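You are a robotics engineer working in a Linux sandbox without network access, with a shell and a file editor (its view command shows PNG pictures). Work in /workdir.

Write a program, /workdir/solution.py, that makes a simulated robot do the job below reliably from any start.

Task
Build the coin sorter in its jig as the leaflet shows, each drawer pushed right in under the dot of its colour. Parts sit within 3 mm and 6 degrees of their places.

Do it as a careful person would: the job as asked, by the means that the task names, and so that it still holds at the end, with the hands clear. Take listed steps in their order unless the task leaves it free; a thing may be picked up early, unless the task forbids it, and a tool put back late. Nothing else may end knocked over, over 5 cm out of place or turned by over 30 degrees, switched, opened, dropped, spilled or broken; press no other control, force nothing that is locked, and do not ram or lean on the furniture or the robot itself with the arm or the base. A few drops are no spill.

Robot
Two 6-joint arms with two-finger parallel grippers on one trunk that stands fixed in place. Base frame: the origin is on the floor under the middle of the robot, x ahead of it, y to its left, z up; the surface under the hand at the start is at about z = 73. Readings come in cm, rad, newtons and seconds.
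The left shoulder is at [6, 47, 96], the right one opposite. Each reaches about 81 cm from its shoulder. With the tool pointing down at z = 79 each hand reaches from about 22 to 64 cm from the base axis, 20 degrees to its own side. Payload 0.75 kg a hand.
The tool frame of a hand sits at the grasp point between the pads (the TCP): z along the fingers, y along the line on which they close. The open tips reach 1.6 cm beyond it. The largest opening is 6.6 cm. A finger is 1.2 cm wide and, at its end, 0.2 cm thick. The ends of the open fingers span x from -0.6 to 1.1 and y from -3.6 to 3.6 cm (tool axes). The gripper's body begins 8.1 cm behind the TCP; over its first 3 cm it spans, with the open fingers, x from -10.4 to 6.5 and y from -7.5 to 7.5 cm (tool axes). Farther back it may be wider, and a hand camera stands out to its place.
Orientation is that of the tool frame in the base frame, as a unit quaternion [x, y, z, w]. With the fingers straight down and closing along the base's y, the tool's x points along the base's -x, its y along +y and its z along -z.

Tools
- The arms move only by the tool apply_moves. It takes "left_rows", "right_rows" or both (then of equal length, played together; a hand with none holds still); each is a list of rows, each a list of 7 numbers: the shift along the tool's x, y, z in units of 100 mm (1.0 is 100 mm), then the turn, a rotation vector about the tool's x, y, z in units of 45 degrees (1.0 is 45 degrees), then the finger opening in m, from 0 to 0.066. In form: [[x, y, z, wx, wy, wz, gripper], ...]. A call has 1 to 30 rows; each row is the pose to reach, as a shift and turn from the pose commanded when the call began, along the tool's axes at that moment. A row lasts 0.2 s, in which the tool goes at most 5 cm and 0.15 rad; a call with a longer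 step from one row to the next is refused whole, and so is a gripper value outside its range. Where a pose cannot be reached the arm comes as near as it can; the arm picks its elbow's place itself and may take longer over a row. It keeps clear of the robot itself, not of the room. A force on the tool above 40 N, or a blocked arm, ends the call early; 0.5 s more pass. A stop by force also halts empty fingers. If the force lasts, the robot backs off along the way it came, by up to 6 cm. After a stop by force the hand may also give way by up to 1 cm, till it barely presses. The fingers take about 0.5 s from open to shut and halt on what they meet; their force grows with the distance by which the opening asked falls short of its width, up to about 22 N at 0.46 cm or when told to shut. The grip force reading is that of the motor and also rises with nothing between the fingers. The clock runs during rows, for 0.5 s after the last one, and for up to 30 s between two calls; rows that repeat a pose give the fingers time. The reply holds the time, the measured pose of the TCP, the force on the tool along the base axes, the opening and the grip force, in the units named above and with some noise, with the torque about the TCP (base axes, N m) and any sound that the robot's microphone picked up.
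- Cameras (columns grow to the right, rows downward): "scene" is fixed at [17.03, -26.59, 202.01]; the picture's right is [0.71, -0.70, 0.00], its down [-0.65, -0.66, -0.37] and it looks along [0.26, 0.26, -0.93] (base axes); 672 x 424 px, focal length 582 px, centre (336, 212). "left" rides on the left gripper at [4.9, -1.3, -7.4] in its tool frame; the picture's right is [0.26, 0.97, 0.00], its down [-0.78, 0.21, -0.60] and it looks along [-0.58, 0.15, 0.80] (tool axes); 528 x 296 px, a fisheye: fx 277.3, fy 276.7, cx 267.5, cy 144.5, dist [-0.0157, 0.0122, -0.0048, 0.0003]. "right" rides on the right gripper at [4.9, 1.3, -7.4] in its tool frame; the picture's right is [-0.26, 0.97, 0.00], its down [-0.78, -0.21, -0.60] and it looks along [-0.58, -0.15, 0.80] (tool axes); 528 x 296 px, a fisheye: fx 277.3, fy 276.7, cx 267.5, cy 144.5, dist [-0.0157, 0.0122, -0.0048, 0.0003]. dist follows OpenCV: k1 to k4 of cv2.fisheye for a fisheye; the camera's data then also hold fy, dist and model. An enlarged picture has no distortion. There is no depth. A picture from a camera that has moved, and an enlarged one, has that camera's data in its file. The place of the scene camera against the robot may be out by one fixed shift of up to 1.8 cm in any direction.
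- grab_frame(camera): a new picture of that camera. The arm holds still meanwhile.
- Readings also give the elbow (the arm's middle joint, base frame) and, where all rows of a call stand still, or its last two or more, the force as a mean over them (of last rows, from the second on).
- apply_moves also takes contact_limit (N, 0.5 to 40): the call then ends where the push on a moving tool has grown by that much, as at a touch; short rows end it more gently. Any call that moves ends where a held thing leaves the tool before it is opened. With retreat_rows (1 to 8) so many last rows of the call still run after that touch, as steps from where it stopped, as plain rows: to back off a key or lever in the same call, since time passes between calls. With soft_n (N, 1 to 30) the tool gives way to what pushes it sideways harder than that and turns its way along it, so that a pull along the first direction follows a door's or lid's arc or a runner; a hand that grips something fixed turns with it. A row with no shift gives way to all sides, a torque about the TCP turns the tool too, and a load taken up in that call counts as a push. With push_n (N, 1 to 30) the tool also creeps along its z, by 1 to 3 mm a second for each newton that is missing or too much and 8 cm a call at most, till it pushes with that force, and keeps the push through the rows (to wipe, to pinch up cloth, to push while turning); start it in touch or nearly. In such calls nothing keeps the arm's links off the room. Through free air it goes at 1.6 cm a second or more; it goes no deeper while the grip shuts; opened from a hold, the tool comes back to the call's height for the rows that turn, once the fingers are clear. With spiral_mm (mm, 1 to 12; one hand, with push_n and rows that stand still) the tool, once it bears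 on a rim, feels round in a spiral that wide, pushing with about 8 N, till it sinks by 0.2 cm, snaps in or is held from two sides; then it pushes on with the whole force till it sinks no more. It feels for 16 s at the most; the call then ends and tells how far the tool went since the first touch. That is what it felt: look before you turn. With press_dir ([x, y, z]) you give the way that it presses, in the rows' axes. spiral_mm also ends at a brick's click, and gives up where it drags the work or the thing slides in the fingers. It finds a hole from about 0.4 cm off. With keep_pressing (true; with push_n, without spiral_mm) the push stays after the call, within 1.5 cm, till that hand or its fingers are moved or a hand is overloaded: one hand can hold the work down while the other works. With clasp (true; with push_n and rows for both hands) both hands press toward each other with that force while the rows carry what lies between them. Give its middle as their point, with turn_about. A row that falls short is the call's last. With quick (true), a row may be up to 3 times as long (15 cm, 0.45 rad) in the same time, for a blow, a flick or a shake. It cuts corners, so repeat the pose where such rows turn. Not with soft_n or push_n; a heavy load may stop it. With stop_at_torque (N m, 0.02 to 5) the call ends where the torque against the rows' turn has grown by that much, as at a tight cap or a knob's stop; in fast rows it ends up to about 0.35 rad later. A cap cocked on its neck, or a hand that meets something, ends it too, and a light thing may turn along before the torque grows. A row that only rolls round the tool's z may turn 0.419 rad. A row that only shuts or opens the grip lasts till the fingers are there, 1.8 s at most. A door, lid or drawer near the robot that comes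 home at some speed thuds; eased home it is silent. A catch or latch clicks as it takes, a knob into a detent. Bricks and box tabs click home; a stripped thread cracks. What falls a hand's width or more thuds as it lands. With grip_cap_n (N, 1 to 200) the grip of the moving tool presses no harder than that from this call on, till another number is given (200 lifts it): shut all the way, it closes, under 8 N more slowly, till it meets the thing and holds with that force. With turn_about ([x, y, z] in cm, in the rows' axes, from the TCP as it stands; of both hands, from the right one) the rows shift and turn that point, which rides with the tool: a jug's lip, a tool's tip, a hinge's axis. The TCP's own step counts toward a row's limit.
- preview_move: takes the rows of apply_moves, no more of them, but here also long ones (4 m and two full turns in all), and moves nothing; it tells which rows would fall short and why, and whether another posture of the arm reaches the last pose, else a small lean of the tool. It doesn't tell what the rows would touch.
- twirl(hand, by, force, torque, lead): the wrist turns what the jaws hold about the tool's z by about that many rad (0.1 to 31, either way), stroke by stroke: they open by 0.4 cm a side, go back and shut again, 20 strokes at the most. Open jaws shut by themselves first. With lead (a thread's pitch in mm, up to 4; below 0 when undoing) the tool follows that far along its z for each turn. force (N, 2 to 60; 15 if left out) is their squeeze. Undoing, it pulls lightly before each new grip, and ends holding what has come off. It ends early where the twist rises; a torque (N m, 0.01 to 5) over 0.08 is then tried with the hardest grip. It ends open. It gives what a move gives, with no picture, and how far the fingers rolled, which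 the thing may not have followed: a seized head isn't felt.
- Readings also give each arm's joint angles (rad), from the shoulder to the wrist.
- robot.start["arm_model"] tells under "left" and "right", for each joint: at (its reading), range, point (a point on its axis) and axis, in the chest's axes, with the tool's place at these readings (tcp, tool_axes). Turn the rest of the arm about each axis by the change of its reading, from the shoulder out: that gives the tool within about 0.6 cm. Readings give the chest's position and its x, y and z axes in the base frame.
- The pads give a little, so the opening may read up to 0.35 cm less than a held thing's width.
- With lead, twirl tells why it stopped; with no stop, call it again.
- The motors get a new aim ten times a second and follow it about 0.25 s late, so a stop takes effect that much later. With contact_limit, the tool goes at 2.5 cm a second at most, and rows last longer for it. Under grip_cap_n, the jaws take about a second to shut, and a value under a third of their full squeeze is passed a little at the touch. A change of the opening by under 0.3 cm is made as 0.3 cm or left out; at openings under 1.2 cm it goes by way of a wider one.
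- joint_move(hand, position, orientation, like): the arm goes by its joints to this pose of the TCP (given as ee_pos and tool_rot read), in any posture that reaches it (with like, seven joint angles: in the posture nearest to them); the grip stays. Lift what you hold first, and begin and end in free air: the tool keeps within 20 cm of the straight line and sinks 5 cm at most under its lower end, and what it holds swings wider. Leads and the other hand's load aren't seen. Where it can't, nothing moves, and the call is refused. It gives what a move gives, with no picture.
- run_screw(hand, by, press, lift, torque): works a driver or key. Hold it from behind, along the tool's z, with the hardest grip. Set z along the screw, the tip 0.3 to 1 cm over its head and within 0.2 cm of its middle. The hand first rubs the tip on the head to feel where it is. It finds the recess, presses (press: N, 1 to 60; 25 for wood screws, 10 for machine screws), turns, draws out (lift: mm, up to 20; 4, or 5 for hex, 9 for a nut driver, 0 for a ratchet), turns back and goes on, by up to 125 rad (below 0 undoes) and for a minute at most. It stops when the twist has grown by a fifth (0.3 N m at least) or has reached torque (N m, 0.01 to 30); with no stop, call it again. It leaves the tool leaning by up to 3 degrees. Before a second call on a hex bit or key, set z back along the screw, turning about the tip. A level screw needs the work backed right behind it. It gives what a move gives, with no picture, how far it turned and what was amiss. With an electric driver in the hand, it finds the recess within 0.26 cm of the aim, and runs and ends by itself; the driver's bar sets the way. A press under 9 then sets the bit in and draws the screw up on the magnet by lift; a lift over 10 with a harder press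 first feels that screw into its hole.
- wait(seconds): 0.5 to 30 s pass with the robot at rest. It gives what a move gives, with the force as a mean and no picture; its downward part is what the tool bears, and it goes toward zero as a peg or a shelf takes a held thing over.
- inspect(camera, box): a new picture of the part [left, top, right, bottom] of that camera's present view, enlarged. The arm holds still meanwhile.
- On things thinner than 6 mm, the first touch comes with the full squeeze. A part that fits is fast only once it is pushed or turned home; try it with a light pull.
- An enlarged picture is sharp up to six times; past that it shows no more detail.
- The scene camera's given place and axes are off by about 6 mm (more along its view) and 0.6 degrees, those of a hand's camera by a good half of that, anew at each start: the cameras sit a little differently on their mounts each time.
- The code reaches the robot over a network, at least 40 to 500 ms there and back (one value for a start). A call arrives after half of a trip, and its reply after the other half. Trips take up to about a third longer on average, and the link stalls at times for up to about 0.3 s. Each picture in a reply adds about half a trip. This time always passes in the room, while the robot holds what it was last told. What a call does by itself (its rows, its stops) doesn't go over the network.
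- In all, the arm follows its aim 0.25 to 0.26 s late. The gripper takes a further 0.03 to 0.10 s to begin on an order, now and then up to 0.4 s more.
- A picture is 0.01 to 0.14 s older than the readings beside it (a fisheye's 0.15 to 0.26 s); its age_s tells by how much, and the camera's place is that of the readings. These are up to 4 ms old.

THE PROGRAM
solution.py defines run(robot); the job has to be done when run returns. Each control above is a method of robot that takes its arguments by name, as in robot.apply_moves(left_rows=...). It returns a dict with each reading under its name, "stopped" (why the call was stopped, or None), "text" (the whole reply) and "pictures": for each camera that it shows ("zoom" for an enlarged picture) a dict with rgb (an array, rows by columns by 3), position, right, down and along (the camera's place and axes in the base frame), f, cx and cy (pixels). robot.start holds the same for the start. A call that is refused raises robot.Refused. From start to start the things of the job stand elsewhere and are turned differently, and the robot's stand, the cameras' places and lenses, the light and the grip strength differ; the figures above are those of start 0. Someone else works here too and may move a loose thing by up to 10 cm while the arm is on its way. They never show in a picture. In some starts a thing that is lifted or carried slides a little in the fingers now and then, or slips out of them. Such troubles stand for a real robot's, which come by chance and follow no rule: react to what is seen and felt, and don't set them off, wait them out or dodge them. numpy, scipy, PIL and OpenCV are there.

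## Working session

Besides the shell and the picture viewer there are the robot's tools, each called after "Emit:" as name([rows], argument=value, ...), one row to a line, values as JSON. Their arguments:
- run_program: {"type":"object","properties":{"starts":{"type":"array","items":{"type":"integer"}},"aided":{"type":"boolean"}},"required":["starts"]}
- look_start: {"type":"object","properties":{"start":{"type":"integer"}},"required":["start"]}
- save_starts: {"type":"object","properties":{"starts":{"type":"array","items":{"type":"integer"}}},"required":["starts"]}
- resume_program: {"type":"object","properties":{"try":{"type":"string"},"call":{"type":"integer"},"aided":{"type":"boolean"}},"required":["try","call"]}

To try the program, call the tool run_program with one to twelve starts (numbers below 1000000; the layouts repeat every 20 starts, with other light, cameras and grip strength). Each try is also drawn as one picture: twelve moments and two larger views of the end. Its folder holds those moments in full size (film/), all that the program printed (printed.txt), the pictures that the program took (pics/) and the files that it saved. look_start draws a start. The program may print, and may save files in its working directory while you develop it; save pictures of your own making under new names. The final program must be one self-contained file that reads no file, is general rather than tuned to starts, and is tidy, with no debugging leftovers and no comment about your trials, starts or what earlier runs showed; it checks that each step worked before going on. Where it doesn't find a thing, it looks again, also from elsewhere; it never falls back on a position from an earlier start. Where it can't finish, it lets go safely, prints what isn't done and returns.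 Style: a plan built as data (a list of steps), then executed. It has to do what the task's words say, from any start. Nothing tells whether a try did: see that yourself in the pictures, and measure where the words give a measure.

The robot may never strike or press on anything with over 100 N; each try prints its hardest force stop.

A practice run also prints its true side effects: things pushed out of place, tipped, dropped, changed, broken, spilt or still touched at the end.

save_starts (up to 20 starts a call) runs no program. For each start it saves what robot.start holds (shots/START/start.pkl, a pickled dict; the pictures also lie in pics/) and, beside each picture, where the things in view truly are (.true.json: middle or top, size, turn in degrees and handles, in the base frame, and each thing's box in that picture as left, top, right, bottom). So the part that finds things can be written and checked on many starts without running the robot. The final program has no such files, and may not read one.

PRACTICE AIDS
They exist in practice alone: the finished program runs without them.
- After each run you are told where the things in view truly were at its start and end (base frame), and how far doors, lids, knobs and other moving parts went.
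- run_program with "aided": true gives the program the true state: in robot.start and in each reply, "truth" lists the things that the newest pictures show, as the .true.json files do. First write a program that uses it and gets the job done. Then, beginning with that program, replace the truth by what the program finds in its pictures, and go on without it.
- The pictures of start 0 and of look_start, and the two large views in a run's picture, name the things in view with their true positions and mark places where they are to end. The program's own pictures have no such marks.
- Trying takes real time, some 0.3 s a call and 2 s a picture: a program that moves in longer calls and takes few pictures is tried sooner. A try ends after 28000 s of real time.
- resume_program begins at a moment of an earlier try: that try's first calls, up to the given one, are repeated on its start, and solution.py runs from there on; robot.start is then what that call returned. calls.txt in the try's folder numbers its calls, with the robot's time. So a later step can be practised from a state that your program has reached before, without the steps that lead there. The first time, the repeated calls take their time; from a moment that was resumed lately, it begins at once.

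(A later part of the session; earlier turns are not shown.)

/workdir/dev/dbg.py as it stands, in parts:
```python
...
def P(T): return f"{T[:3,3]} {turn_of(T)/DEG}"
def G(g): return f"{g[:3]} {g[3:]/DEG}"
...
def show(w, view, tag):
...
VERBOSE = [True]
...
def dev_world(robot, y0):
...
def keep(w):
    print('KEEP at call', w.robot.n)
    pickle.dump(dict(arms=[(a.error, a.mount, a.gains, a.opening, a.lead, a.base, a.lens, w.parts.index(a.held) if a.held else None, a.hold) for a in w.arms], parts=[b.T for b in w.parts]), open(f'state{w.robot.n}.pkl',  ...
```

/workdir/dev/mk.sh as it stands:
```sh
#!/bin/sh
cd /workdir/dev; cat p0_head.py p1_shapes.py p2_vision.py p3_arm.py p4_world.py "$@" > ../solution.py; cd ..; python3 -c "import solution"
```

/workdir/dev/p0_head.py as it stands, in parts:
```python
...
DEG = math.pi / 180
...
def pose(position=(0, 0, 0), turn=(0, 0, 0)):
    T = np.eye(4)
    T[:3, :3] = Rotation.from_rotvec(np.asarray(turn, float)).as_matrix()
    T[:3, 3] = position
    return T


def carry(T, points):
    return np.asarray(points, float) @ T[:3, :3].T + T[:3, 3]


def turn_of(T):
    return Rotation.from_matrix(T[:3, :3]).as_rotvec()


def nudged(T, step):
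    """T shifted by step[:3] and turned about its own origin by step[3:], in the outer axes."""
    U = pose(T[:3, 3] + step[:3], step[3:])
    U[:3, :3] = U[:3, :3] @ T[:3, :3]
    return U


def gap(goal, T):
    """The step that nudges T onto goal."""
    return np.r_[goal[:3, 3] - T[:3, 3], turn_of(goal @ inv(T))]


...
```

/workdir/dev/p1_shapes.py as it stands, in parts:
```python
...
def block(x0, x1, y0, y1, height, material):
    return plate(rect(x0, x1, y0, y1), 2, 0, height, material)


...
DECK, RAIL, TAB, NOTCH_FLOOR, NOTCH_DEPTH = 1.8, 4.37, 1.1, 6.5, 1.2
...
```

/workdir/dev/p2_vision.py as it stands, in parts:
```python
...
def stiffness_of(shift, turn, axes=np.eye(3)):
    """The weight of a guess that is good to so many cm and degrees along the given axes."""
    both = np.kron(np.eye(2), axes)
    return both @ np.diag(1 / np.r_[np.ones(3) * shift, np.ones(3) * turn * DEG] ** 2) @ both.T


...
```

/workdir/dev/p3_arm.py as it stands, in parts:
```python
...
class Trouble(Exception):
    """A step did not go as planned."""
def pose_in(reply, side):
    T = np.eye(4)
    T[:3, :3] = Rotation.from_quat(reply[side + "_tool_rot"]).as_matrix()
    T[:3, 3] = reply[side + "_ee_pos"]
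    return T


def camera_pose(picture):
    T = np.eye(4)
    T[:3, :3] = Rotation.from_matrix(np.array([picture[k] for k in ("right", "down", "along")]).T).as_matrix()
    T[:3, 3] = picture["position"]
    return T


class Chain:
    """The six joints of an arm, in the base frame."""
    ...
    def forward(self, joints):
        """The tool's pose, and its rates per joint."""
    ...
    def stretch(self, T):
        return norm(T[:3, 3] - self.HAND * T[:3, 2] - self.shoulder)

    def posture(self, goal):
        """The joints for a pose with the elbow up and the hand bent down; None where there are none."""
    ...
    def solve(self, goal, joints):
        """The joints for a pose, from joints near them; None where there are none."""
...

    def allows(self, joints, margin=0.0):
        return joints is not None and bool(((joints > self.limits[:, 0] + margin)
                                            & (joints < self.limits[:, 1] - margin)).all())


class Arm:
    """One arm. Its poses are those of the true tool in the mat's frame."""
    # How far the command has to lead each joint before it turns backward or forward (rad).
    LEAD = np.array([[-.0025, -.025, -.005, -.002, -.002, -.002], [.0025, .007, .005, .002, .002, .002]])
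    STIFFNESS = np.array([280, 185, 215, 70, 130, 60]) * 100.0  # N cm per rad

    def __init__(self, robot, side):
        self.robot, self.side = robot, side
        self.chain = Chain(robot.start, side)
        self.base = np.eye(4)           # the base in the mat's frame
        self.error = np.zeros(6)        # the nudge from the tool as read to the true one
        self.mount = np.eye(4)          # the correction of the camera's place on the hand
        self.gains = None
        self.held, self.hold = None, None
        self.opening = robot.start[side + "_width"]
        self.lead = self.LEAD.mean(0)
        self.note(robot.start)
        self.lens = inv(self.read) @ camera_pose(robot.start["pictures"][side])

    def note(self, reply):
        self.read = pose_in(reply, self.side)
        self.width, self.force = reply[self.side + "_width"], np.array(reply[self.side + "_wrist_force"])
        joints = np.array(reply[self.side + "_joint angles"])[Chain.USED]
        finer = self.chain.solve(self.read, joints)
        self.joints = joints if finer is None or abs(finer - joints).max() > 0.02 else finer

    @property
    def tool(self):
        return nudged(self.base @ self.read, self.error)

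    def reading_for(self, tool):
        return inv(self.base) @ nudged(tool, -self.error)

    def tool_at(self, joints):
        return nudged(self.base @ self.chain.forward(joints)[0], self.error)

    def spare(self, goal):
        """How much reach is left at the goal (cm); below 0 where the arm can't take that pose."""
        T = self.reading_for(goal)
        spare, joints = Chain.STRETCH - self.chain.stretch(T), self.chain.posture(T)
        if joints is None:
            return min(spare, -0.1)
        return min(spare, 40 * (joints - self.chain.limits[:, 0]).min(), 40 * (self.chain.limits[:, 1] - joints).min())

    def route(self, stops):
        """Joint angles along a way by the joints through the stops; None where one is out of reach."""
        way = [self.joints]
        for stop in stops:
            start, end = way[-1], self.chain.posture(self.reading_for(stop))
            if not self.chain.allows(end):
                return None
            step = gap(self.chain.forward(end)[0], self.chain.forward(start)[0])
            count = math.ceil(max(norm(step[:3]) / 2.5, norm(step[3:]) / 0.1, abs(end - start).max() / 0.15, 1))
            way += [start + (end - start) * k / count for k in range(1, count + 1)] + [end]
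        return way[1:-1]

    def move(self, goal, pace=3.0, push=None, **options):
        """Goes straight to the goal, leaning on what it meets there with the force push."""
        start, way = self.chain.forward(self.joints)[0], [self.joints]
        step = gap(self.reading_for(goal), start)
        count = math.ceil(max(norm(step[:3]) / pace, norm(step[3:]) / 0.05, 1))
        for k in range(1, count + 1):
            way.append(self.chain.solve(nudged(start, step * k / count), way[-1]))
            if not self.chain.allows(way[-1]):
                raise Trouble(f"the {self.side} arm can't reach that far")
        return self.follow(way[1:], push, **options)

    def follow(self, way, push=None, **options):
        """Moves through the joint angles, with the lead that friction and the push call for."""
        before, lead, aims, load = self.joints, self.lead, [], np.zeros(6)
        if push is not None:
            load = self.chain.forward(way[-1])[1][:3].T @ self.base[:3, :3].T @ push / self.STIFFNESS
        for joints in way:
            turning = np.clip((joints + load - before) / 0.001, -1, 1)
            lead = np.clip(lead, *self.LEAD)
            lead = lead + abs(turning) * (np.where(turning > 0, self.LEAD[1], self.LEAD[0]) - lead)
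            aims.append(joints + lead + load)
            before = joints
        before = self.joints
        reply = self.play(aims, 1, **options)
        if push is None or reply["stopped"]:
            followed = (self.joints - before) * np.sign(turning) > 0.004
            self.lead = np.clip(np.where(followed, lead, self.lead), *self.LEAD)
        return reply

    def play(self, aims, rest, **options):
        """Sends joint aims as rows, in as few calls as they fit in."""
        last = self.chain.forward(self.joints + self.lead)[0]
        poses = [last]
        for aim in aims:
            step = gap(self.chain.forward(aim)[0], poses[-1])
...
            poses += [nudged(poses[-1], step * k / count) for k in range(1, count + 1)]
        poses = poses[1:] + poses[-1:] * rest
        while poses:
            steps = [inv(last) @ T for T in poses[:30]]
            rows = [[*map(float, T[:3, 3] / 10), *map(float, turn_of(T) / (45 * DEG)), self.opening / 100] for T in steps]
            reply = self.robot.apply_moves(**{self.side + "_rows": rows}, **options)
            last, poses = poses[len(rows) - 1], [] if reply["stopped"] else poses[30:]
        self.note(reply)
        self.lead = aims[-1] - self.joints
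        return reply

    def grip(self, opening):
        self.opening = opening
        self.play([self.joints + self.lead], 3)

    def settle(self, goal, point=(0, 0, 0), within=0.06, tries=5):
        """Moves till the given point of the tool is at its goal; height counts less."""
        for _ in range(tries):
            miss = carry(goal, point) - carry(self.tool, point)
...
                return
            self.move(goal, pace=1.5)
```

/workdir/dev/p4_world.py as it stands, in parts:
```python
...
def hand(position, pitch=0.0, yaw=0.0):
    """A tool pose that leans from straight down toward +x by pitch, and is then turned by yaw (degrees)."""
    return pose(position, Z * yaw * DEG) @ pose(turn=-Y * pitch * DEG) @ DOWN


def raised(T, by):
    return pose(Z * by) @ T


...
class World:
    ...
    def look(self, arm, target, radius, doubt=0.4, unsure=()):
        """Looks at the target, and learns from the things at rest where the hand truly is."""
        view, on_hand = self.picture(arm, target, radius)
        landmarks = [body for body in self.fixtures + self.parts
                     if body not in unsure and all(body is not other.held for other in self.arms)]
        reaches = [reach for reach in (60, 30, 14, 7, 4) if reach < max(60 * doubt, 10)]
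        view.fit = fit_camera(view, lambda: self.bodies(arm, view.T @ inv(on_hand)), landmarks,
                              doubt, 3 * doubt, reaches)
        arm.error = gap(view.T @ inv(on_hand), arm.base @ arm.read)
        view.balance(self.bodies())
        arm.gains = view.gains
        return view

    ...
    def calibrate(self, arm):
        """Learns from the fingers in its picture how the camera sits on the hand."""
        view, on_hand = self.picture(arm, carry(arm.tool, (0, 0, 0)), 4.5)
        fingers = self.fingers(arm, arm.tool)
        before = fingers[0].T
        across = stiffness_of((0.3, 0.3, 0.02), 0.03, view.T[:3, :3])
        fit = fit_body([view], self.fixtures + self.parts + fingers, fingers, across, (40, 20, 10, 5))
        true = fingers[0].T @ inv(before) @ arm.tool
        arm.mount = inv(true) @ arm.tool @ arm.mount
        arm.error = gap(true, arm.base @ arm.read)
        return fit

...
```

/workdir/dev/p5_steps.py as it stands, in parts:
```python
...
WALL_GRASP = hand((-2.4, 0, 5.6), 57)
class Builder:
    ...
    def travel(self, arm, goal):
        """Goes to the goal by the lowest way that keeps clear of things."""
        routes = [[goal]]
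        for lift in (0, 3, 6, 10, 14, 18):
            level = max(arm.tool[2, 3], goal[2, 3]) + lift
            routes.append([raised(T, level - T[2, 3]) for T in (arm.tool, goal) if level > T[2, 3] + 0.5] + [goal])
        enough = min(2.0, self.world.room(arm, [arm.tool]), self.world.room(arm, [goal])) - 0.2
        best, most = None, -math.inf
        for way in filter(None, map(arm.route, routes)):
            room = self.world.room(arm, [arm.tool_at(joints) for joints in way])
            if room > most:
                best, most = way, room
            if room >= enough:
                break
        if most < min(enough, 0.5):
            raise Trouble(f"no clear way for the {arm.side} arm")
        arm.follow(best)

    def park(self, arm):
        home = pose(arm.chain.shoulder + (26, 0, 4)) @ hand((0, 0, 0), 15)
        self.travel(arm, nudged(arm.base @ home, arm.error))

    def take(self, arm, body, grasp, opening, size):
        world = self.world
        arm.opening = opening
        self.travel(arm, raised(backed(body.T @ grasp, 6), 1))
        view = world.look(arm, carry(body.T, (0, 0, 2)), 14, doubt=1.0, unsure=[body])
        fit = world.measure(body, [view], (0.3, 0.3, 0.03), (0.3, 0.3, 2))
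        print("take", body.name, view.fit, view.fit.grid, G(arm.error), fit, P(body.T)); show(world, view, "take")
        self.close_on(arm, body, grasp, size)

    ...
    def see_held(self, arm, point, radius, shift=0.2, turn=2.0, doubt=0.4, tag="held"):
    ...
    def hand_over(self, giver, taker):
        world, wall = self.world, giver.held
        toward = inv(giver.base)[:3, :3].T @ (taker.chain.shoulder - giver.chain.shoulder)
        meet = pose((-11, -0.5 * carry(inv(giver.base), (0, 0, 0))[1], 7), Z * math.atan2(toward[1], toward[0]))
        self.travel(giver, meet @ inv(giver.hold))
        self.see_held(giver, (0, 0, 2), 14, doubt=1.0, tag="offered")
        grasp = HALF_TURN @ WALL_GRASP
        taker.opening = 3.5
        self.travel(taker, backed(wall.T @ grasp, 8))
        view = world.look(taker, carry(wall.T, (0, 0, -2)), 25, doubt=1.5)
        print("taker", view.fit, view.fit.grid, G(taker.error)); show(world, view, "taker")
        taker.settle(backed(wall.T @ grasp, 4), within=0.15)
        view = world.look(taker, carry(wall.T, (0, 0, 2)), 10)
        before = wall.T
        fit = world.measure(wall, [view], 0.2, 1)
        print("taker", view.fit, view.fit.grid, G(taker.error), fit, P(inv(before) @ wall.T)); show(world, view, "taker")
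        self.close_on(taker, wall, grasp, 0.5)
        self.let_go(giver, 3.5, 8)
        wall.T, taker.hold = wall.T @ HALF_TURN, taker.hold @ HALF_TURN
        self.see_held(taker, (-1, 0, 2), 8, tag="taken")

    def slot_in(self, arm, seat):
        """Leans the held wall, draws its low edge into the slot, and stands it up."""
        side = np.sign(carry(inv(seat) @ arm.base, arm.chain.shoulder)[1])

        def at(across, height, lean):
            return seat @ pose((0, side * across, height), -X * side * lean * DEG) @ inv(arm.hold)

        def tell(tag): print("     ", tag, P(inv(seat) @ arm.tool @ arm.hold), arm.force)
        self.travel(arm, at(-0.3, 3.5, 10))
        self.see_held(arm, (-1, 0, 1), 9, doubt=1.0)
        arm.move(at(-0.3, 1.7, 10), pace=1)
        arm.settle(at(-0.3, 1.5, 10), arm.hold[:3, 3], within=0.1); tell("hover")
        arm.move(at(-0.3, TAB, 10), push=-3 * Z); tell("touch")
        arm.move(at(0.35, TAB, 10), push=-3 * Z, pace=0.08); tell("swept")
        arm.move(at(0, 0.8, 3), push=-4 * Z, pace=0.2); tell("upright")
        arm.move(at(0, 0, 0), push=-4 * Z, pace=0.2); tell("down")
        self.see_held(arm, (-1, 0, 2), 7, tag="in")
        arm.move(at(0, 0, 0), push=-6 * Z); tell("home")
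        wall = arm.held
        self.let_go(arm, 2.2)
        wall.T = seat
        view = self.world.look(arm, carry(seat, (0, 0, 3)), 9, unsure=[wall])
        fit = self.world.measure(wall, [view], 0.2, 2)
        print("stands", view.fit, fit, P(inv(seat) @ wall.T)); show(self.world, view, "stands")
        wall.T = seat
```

View /workdir/pics/a.png

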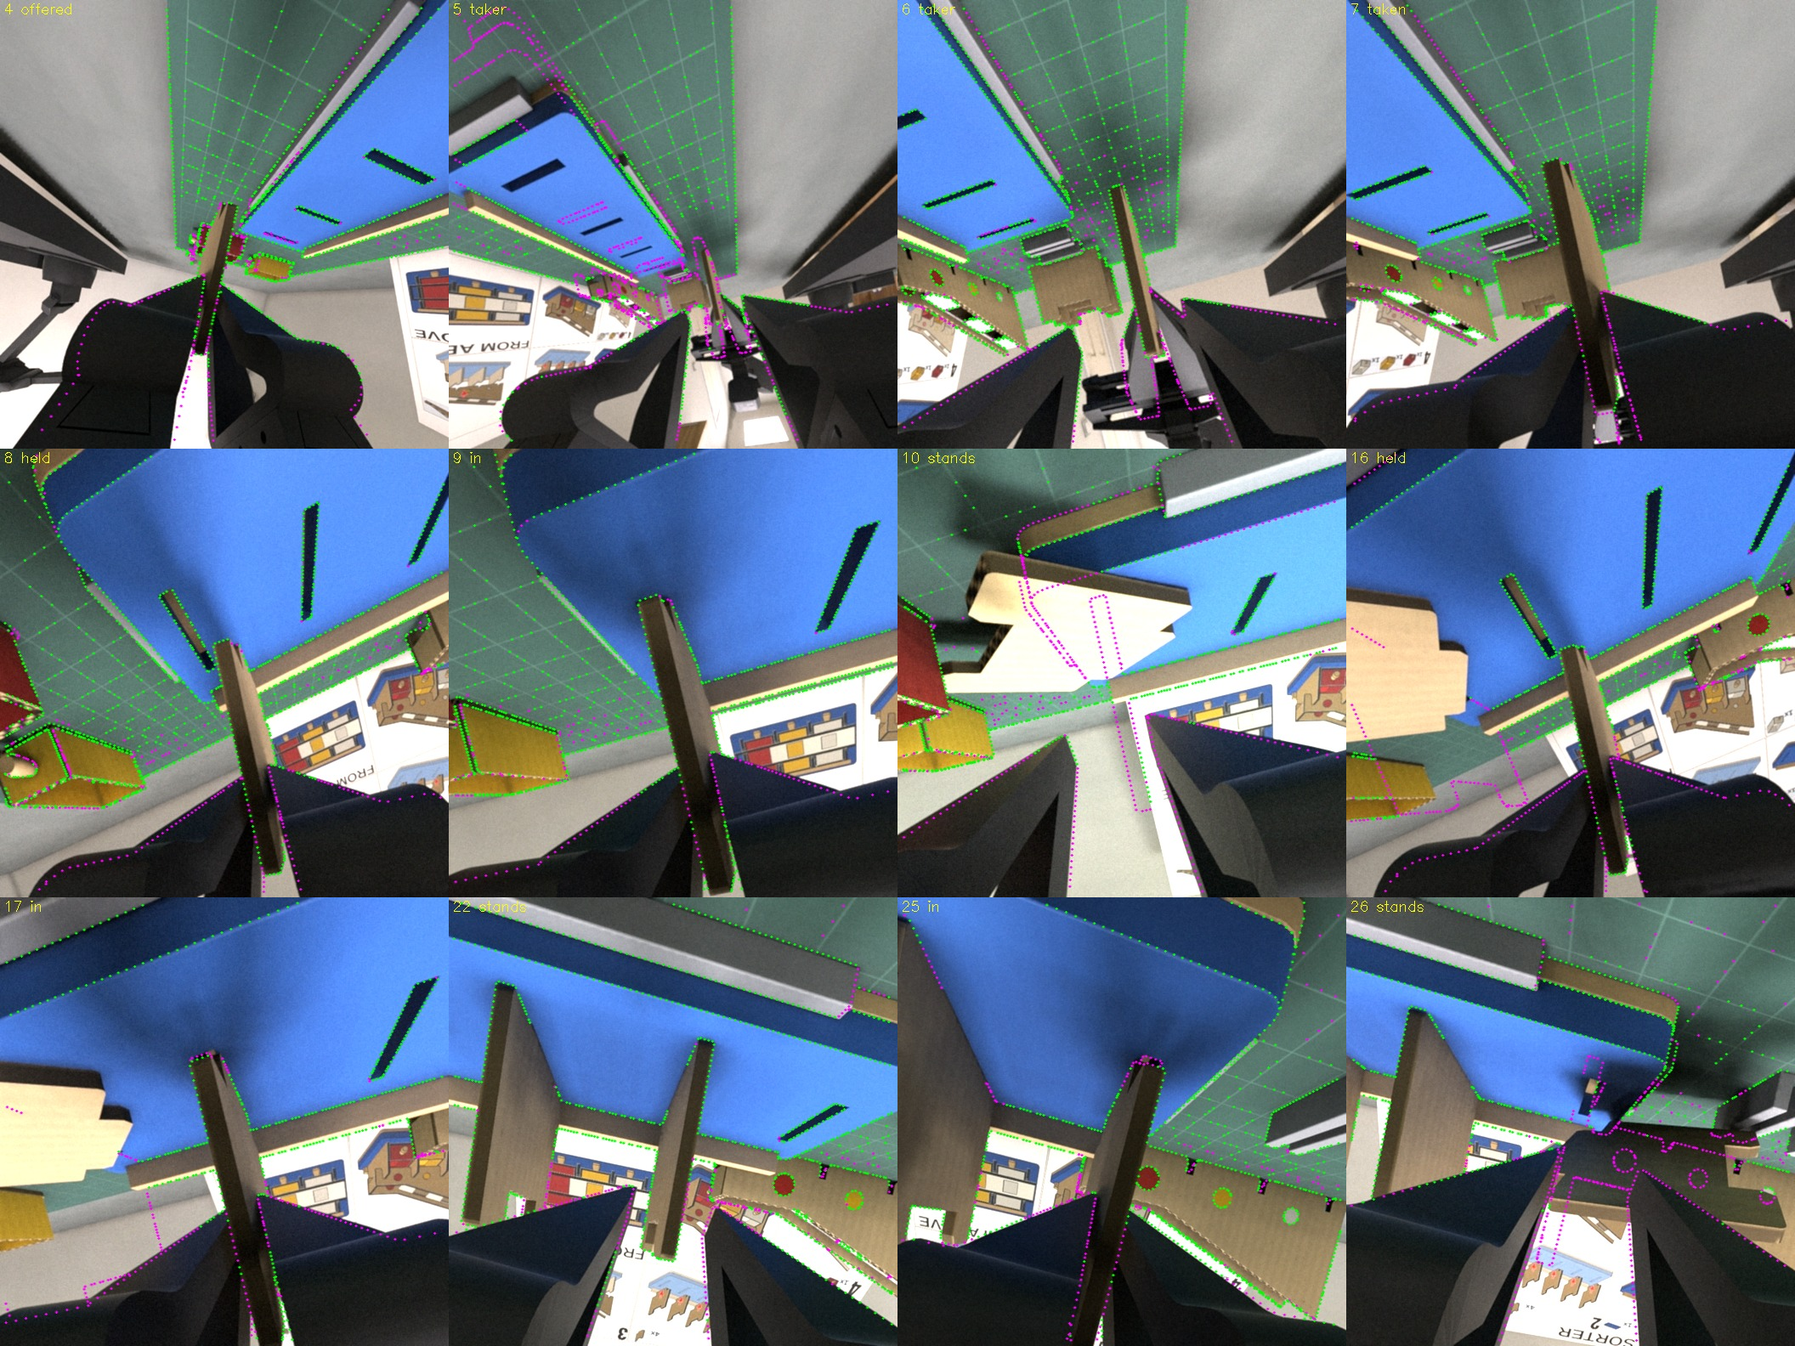

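```bash
cd /workdir/dev; python3 - <<'E'
s=open('p3_arm.py').read()
a=s.index("class Arm:")
s=s[:a]+'''class Arm:
    """One arm. Its poses are those of the true tool in the mat's frame."""
    # How far the command has to lead each joint before it turns backward or forward (rad).
    LEAD = np.array([[-.0025, -.025, -.005, -.002, -.002, -.002], [.0025, .007, .005, .002, .002, .002]])
    STIFFNESS = np.array([280, 185, 215, 70, 130, 60]) * 100.0  # N cm per rad

    def __init__(self, robot, side):
        self.robot, self.side = robot, side
        self.chain = Chain(robot.start, side)
        self.base = np.eye(4)           # the base in the mat's frame
        self.offsets = np.zeros(6)      # what the joints truly are beyond their readings
        self.residue = np.zeros(6)      # the nudge that these two left unexplained at the last look
        self.doubt = np.diag(np.array([1.2] * 3 + [.01] * 3 + [.01, .01, .015, .035, .035, .035]) ** 2)
        self.mount = np.eye(4)          # the correction of the camera's place on the hand
        self.gains = None
        self.held, self.hold = None, None
        self.opening = robot.start[side + "_width"]
        self.lead, self.load = self.LEAD.mean(0), np.zeros(6)
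        self.note(robot.start)
        self.lens = inv(self.read) @ camera_pose(robot.start["pictures"][side])

    def note(self, reply):
        self.read = pose_in(reply, self.side)
        self.width, self.force = reply[self.side + "_width"], np.array(reply[self.side + "_wrist_force"])
        joints = np.array(reply[self.side + "_joint angles"])[Chain.USED]
        finer = self.chain.solve(self.read, joints)
        self.joints = joints if finer is None or abs(finer - joints).max() > 0.02 else finer

    def tool_at(self, joints):
        return nudged(self.base @ self.chain.forward(joints + self.offsets)[0], self.residue)

    @property
    def tool(self):
        return self.tool_at(self.joints)

    def learn(self, tool):
        """Takes in that the tool was seen at this pose."""
        self.residue = np.zeros(6)
        rates = np.kron(np.eye(2), self.base[:3, :3]) @ self.chain.forward(self.joints + self.offsets)[1]
        swing = np.cross(np.eye(3), self.tool[:3, 3] - self.base[:3, 3]).T
        rates = np.hstack([np.block([[np.eye(3), swing], [np.zeros((3, 3)), np.eye(3)]]), rates])
        noise = inv(stiffness_of(0.12, 0.35))
        gain = self.doubt @ rates.T @ inv(rates @ self.doubt @ rates.T + noise)
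        step = gain @ gap(tool, self.tool)
        self.doubt = self.doubt - gain @ rates @ self.doubt + 1e-7 * np.eye(12)
        self.base, self.offsets = nudged(self.base, step[:6]), self.offsets + step[6:]
        self.residue = gap(tool, self.tool)

    def joints_for(self, tool, near=None):
        """The readings at which the tool has this pose; None where it is out of reach."""
        T = inv(self.base) @ nudged(tool, -self.residue)
        joints = self.chain.posture(T) if near is None else self.chain.solve(T, near + self.offsets)
        return joints - self.offsets if joints is not None and self.chain.margin(joints - self.offsets) > 0 else None

    def spare(self, tool):
        """How much reach is left at this pose (cm); below 0 where the arm can't take it."""
        spare = Chain.STRETCH - self.chain.stretch(inv(self.base) @ tool)
        joints = self.joints_for(tool)
        return min(spare, -0.1 if joints is None else 40 * self.chain.margin(joints))

    def route(self, stops):
        """Joint angles along a way by the joints through the stops; None where one is out of reach."""
        way = [self.joints]
        for stop in stops:
            start, end = way[-1], self.joints_for(stop)
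            if end is None:
                return None
            step = gap(self.tool_at(end), self.tool_at(start))
            count = math.ceil(max(norm(step[:3]) / 2.5, norm(step[3:]) / 0.1, abs(end - start).max() / 0.15, 1))
            way += [start + (end - start) * k / count for k in range(1, count + 1)] + [end]
        return way[1:-1]

    def move(self, goal, pace=3.0, push=(0, 0, 0), rows=1, **options):
        """Goes straight to the goal, and leans on what it meets there with the force push."""
        start, way = self.tool, [self.joints]
        step = gap(goal, start)
        count = math.ceil(max(norm(step[:3]) / pace, norm(step[3:]) / 0.05, rows))
        for k in range(1, count + 1):
            way.append(self.joints_for(nudged(start, step * k / count), way[-1]))
            if way[-1] is None:
                raise Trouble(f"the {self.side} arm can't reach that far")
        return self.follow(way[1:], push, **options)

    def follow(self, way, push=(0, 0, 0), **options):
        """Moves through the joint angles, with the lead that friction and the push call for."""
        load = self.chain.forward(way[-1])[1][:3].T @ self.base[:3, :3].T @ push / self.STIFFNESS
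        start, lead, aims = self.joints, np.clip(self.lead, *self.LEAD), []
        before = start + self.load
        for k, joints in enumerate(way, 1):
            aim = joints + self.load + (load - self.load) * k / len(way)
            turning = np.clip((aim - before) / 0.001, -1, 1)
            lead = lead + abs(turning) * (np.where(turning > 0, self.LEAD[1], self.LEAD[0]) - lead)
            aims.append(aim + lead)
            before = aim
        reply = self.play(aims, 1, **options)
        self.lead, self.load = self.lead + self.load - load, load
        if reply["stopped"] or not load.any():
            followed = (self.joints - start) * np.sign(turning) > 0.004
            self.lead, self.load = np.clip(np.where(followed, lead, self.lead), *self.LEAD), np.zeros(6)
        return reply

    def play(self, aims, rest, **options):
        """Sends joint aims as rows, in as few calls as they fit in."""
        last = self.chain.forward(self.joints + self.lead + self.load)[0]
        poses = [last]
        for aim in aims:
            step = gap(self.chain.forward(aim)[0], poses[-1])
            count = math.ceil(max(norm(step[:3]) / 4.5, norm(step[3:]) / 0.14, 1e-6))
            poses += [nudged(poses[-1], step * k / count) for k in range(1, count + 1)]
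        poses = poses[1:] + poses[-1:] * rest
        while poses:
            steps = [inv(last) @ T for T in poses[:30]]
            rows = [[*map(float, T[:3, 3] / 10), *map(float, turn_of(T) / (45 * DEG)), self.opening / 100]
                    for T in steps]
            reply = self.robot.apply_moves(**{self.side + "_rows": rows}, **options)
            last, poses = poses[len(rows) - 1], [] if reply["stopped"] else poses[30:]
        self.note(reply)
        self.lead = aims[-1] - self.joints - self.load
        return reply

    def grip(self, opening):
        self.opening = opening
        self.play([self.joints + self.lead + self.load], 3)

    def settle(self, goal, point=(0, 0, 0), within=0.1, tries=5):
        """Moves till the given point of the tool is at its goal; height counts less."""
        for _ in range(tries):
            miss = carry(goal, point) - carry(self.tool, point)
            if norm(miss * (1, 1, 0.3)) < within and norm(gap(goal, self.tool)[3:]) < 0.5 * DEG:
                return
            self.move(goal, pace=1.5)
'''
a=s.index("    def allows"); b=s.index("class Arm:")
s=s[:a]+'''    def margin(self, joints):
        return min((joints - self.limits[:, 0]).min(), (self.limits[:, 1] - joints).min())


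'''+s[b:]
open('p3_arm.py','w').write(s)
s=open('p4_world.py').read()
s=s.replace("arm.error = gap(view.T @ inv(on_hand), arm.base @ arm.read)","arm.learn(view.T @ inv(on_hand))").replace("arm.error = gap(true, arm.base @ arm.read)","arm.learn(true)")
open('p4_world.py','w').write(s)
s=open('p5_steps.py').read()
s=s.replace("nudged(arm.base @ home, arm.error)","arm.base @ home").replace("G(arm.error)","G(arm.residue)").replace("G(taker.error)","G(taker.residue)")
s=s.replace("doubt=1.0, ","").replace(", doubt=1.0","").replace(", doubt=1.5","")
s=s.replace("""        routes = [[goal]]
""","""        arm.residue, routes = np.zeros(6), [[goal]]
""")
a=s.index("    def slot_in")
s=s[:a]+'''    def slot_in(self, arm, seat, start=-0.25, along=0.0, lean=11):
        """Leans the held wall, draws its low edge into the slot, and stands it up."""
        side = np.sign(carry(inv(seat) @ arm.base, arm.chain.shoulder)[1])

        def at(across, height, lean):
            return seat @ pose((along, side * across, height), -X * side * lean * DEG) @ inv(arm.hold)

        def now():
            return (inv(seat) @ arm.tool @ arm.hold)[1:3, 3] * (side, 1)

        def push(across, down):
            return seat[:3, :3] @ (0, side * across, -down)

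        def tell(tag): print("     ", tag, P(inv(seat) @ arm.tool @ arm.hold), arm.force)
        arm.move(at(start, 1.8, lean), pace=1)
        arm.settle(at(start, 1.6, lean), arm.hold[:3, 3]); tell("hover")
        arm.move(at(start, TAB, lean), push=push(0, 3), rows=3); tell("touch")
        arm.move(at(0.15, TAB, lean), push=push(7, 3), rows=6); tell("swept")
        arm.move(at(*now(), lean / 2), push=push(1.5, 6), rows=4); tell("upright")
        for _ in range(4):
            across, height = now()
            arm.move(at(across / 2, max(height - 0.3, 0), 0), push=push(0, 6), rows=3); tell("down")
            if now()[1] > height - 0.1 or now()[1] < 0.1:
                break
        self.see_held(arm, (-1, 0, 2), 7, tag="in"); tell("SEEN")
'''
open('p5_steps.py','w').write(s)
s=open('dbg.py').read()
s=s.replace("a.error, a.mount, a.gains, a.opening, a.lead, a.base, a.lens,","{k: getattr(a, k) for k in 'base offsets residue doubt mount gains opening lead load lens'.split()},")
open('dbg.py','w').write(s)
E
cat > e1.py <<'E'
def experiment(robot):
    w = dev_world(robot, 0); b = Builder(w)
    L, R = w.arms
    VERBOSE[0] = False
    for a in (R, L):
        a.opening = 2.0
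        a.move(raised(a.tool, 2))
        b.travel(a, hand((-8, 0, 17), 35))
        v = w.look(a, (-1, 0, 0), 25, doubt=1.5); print(v.fit, v.fit.grid, G(a.residue))
        print(w.calibrate(a), P(a.mount)); show(w, v, 'first')
        if a is R: b.park(a)
    wall = w.walls[0]
    b.take(L, wall, WALL_GRASP, 2.0, .5)
    L.move(raised(L.tool, 3), pace=1)
    for arm in (L, R):
        if arm is R: b.hand_over(L, R); b.park(L)
        for y in (8.7, 2.9, -2.9):
            seat = w.plinth.T@pose((0, y*(1 if arm is L else -1), DECK-TAB))
            b.travel(arm, raised(seat, 3.5)@inv(arm.hold))
            b.see_held(arm, (-1, 0, 1), 9)
            for start, along in ((-.25, 0), (-.45, .12), (-.1, -.12)):
                print('TRIAL', arm.side, y, start, along)
                b.slot_in(arm, seat, start, along)
                arm.move(raised(arm.tool, 2.5), pace=.7)
E
./mk.sh p5_steps.py dbg.py e1.py
```

```text
(no output)
```

Emit:
run_program(starts=[0])

```text
start 0: the program ran to its end; ended at 334 s after 216 calls; force stops 0; side effects: sorter wall is still touched; picture: runs/010_start0/film.png
truly, at the start (base frame, cm): sorter wall middle [52.0, 16.0, 78.9], turned -90.0 degrees; sorter wall middle [52.0, 20.2, 78.9], turned -90.0 degrees; sorter wall middle [52.0, 24.4, 78.9], turned -90.0 degrees; sorter wall middle [52.0, 28.6, 78.9], turned -90.0 degrees; coin chute middle [65.0, 18.5, 79.8], turned -90.0 degrees; white coin drawer middle [45.9, -26.5, 76.8], turned -90.0 degrees; yellow coin drawer middle [58.9, -22.0, 76.8], turned -90.0 degrees; red coin drawer middle [45.9, -17.5, 76.8], turned -90.0 degrees; sorter plinth middle [53.0, 0.0, 76.5], turned -90.0 degrees; sorter board middle [54.0, 0.0, 74.7], turned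 -90.0 degrees
truly, at the end (base frame, cm): sorter wall middle [52.9, 2.7, 83.1], turned 90.0 degrees; sorter wall middle [52.0, 20.2, 78.9], turned -90.0 degrees; sorter wall middle [52.0, 24.4, 78.9], turned -90.0 degrees; sorter wall middle [52.0, 28.6, 78.9], turned -90.0 degrees; coin chute middle [65.0, 18.5, 79.8], turned -90.0 degrees; white coin drawer middle [45.9, -26.5, 76.8], turned -90.0 degrees; yellow coin drawer middle [58.9, -22.0, 76.8], turned -90.0 degrees; red coin drawer middle [45.9, -17.5, 76.8], turned -90.0 degrees; sorter plinth middle [53.0, 0.0, 76.5], turned -90.0 degrees; sorter board middle [54.0, 0.0, 74.7], turned -90.0 degrees; sorter leaflet middle [81.4, 11.8, 86.3], turned -89.0 degrees
 -0.17  0.62] [5.72 0.07 0.09] [-1.8 -2.5  6.4]
      down [-0.17 -0.11  0.17] [-0.28  0.04  0.04] [-3.6 -5.2  7.8]
      down [-0.06 -0.06  0.07] [-0.34 -0.11  0.14] [-4.6 -5.5 10.3]
in 445 points, 82% 11 points, 26% [-0.02  0.03 -0.01] [ 0.05  0.08 -0.09] 47 points, 63% slid [0.09 0.08 0.08] [ 0.52 -0.19  0.18] at [-0.99 -2.89  0.83] [ 0.19 -0.34  0.37]
  [v27] in
      SEEN [0.01 0.01 0.13] [ 0.19 -0.34  0.37] [-4.6 -5.5 10.3]
held 657 points, 91% 57 points, 61% [ 0.03  0.01 -0.02] [-0.06  0.1  -0.05] 59 points, 72% slid [ 0.25 -0.04 -0.03] [-0.13 -2.61 -0.27] at [-0.55  2.75  4.98] [ 0.17 -2.71 -0.69]
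  [v28] held
TRIAL right -2.9 -0.25 0
      hover [-0.05  0.22  1.38] [10.79  0.14  0.07] [ 5.8 11.1 -4.6]
      touch [-0.06  0.18  1.06] [11.26  0.28 -0.06] [-1.1 -1.5  4.8]
      swept [-0.11 -0.19  0.9 ] [11.79  0.18 -0.54] [ 4.5 11.5 -1.3]
      upright [-0.04 -0.12  0.82] [ 6.05  0.23 -0.34] [-1.8 -5.4  5.1]
      down [ 0.03 -0.1   0.07] [ 0.57  0.38 -0.16] [-4.4 -9.3  4.2]
in 457 points, 87% 2 points, 20% [0.01 0.   0.03] [ 0.15  0.12 -0.09] 48 points, 66% slid [0.01 0.09 0.08] [ 0.85 -1.15  0.28] at [-0.97  2.9   0.91] [ 1.65 -0.75  0.06]
  [v29] in
      SEEN [0.03 0.   0.21] [ 1.65 -0.75  0.06] [-4.4 -9.3  4.2]
TRIAL right -2.9 -0.45 0.12
      hover [0.02 0.46 1.53] [10.96  0.18 -0.11] [ 0.  -3.  -2.6]
      touch [0.15 0.41 1.24] [10.7  -0.31 -0.1 ] [-5.  -6.3  6.6]
      swept [ 0.16 -0.25  1.23] [11.33 -0.54 -0.77] [3.8 9.6 2.6]
      upright [ 0.27 -0.45  1.24] [ 4.97 -0.57 -0.33] [-1.6 -0.1 10.2]
      down [ 0.3  -0.34  1.2 ] [-0.32 -0.51 -0.01] [ -6.3 -11.2  10.9]
in 463 points, 84% 1 points, 8% [ 0.01  0.   -0.03] [ 0.05  0.07 -0.06] 59 points, 63% slid [ 0.22 -0.16 -0.02] [-1.63 -1.07 -0.18] at [-0.48  2.39  1.82] [-2.04 -1.63 -0.17]
  [v30] in
      SEEN [ 0.52 -0.51  1.12] [-2.04 -1.63 -0.17] [ -6.3 -11.2  10.9]
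TRIAL right -2.9 -0.1 -0.12
      hover [-0.13  0.1   1.86] [11.22  0.1   0.06] [ 3.2  5.  -0.1]
      touch [-0.13  0.    1.02] [11.22  0.29 -0.18] [-5.2 -7.6  4.5]
      swept [ 0.03 -0.27  1.06] [11.18 -0.1  -0.59] [3.1 8.8 2.9]
      upright [ 0.13 -0.56  1.05] [ 5.49 -0.03 -0.65] [-4.6 -9.7  7.3]
      down [ 0.16 -0.4   1.06] [-0.2  -0.21 -0.23] [ -7.4 -12.    9.4]
in 512 points, 89% 2 points, 13% [-0.03 -0.01 -0.01] [ 0.15  0.04 -0.05] 58 points, 63% slid [ 0.01 -0.02  0.03] [-0.29 -0.4   0.02] at [-0.87  2.47  1.8 ] [-0.38 -0.63 -0.21]
  [v31] in
      SEEN [ 0.13 -0.43  1.1 ] [-0.38 -0.63 -0.21] [ -7.4 -12.    9.4]
```

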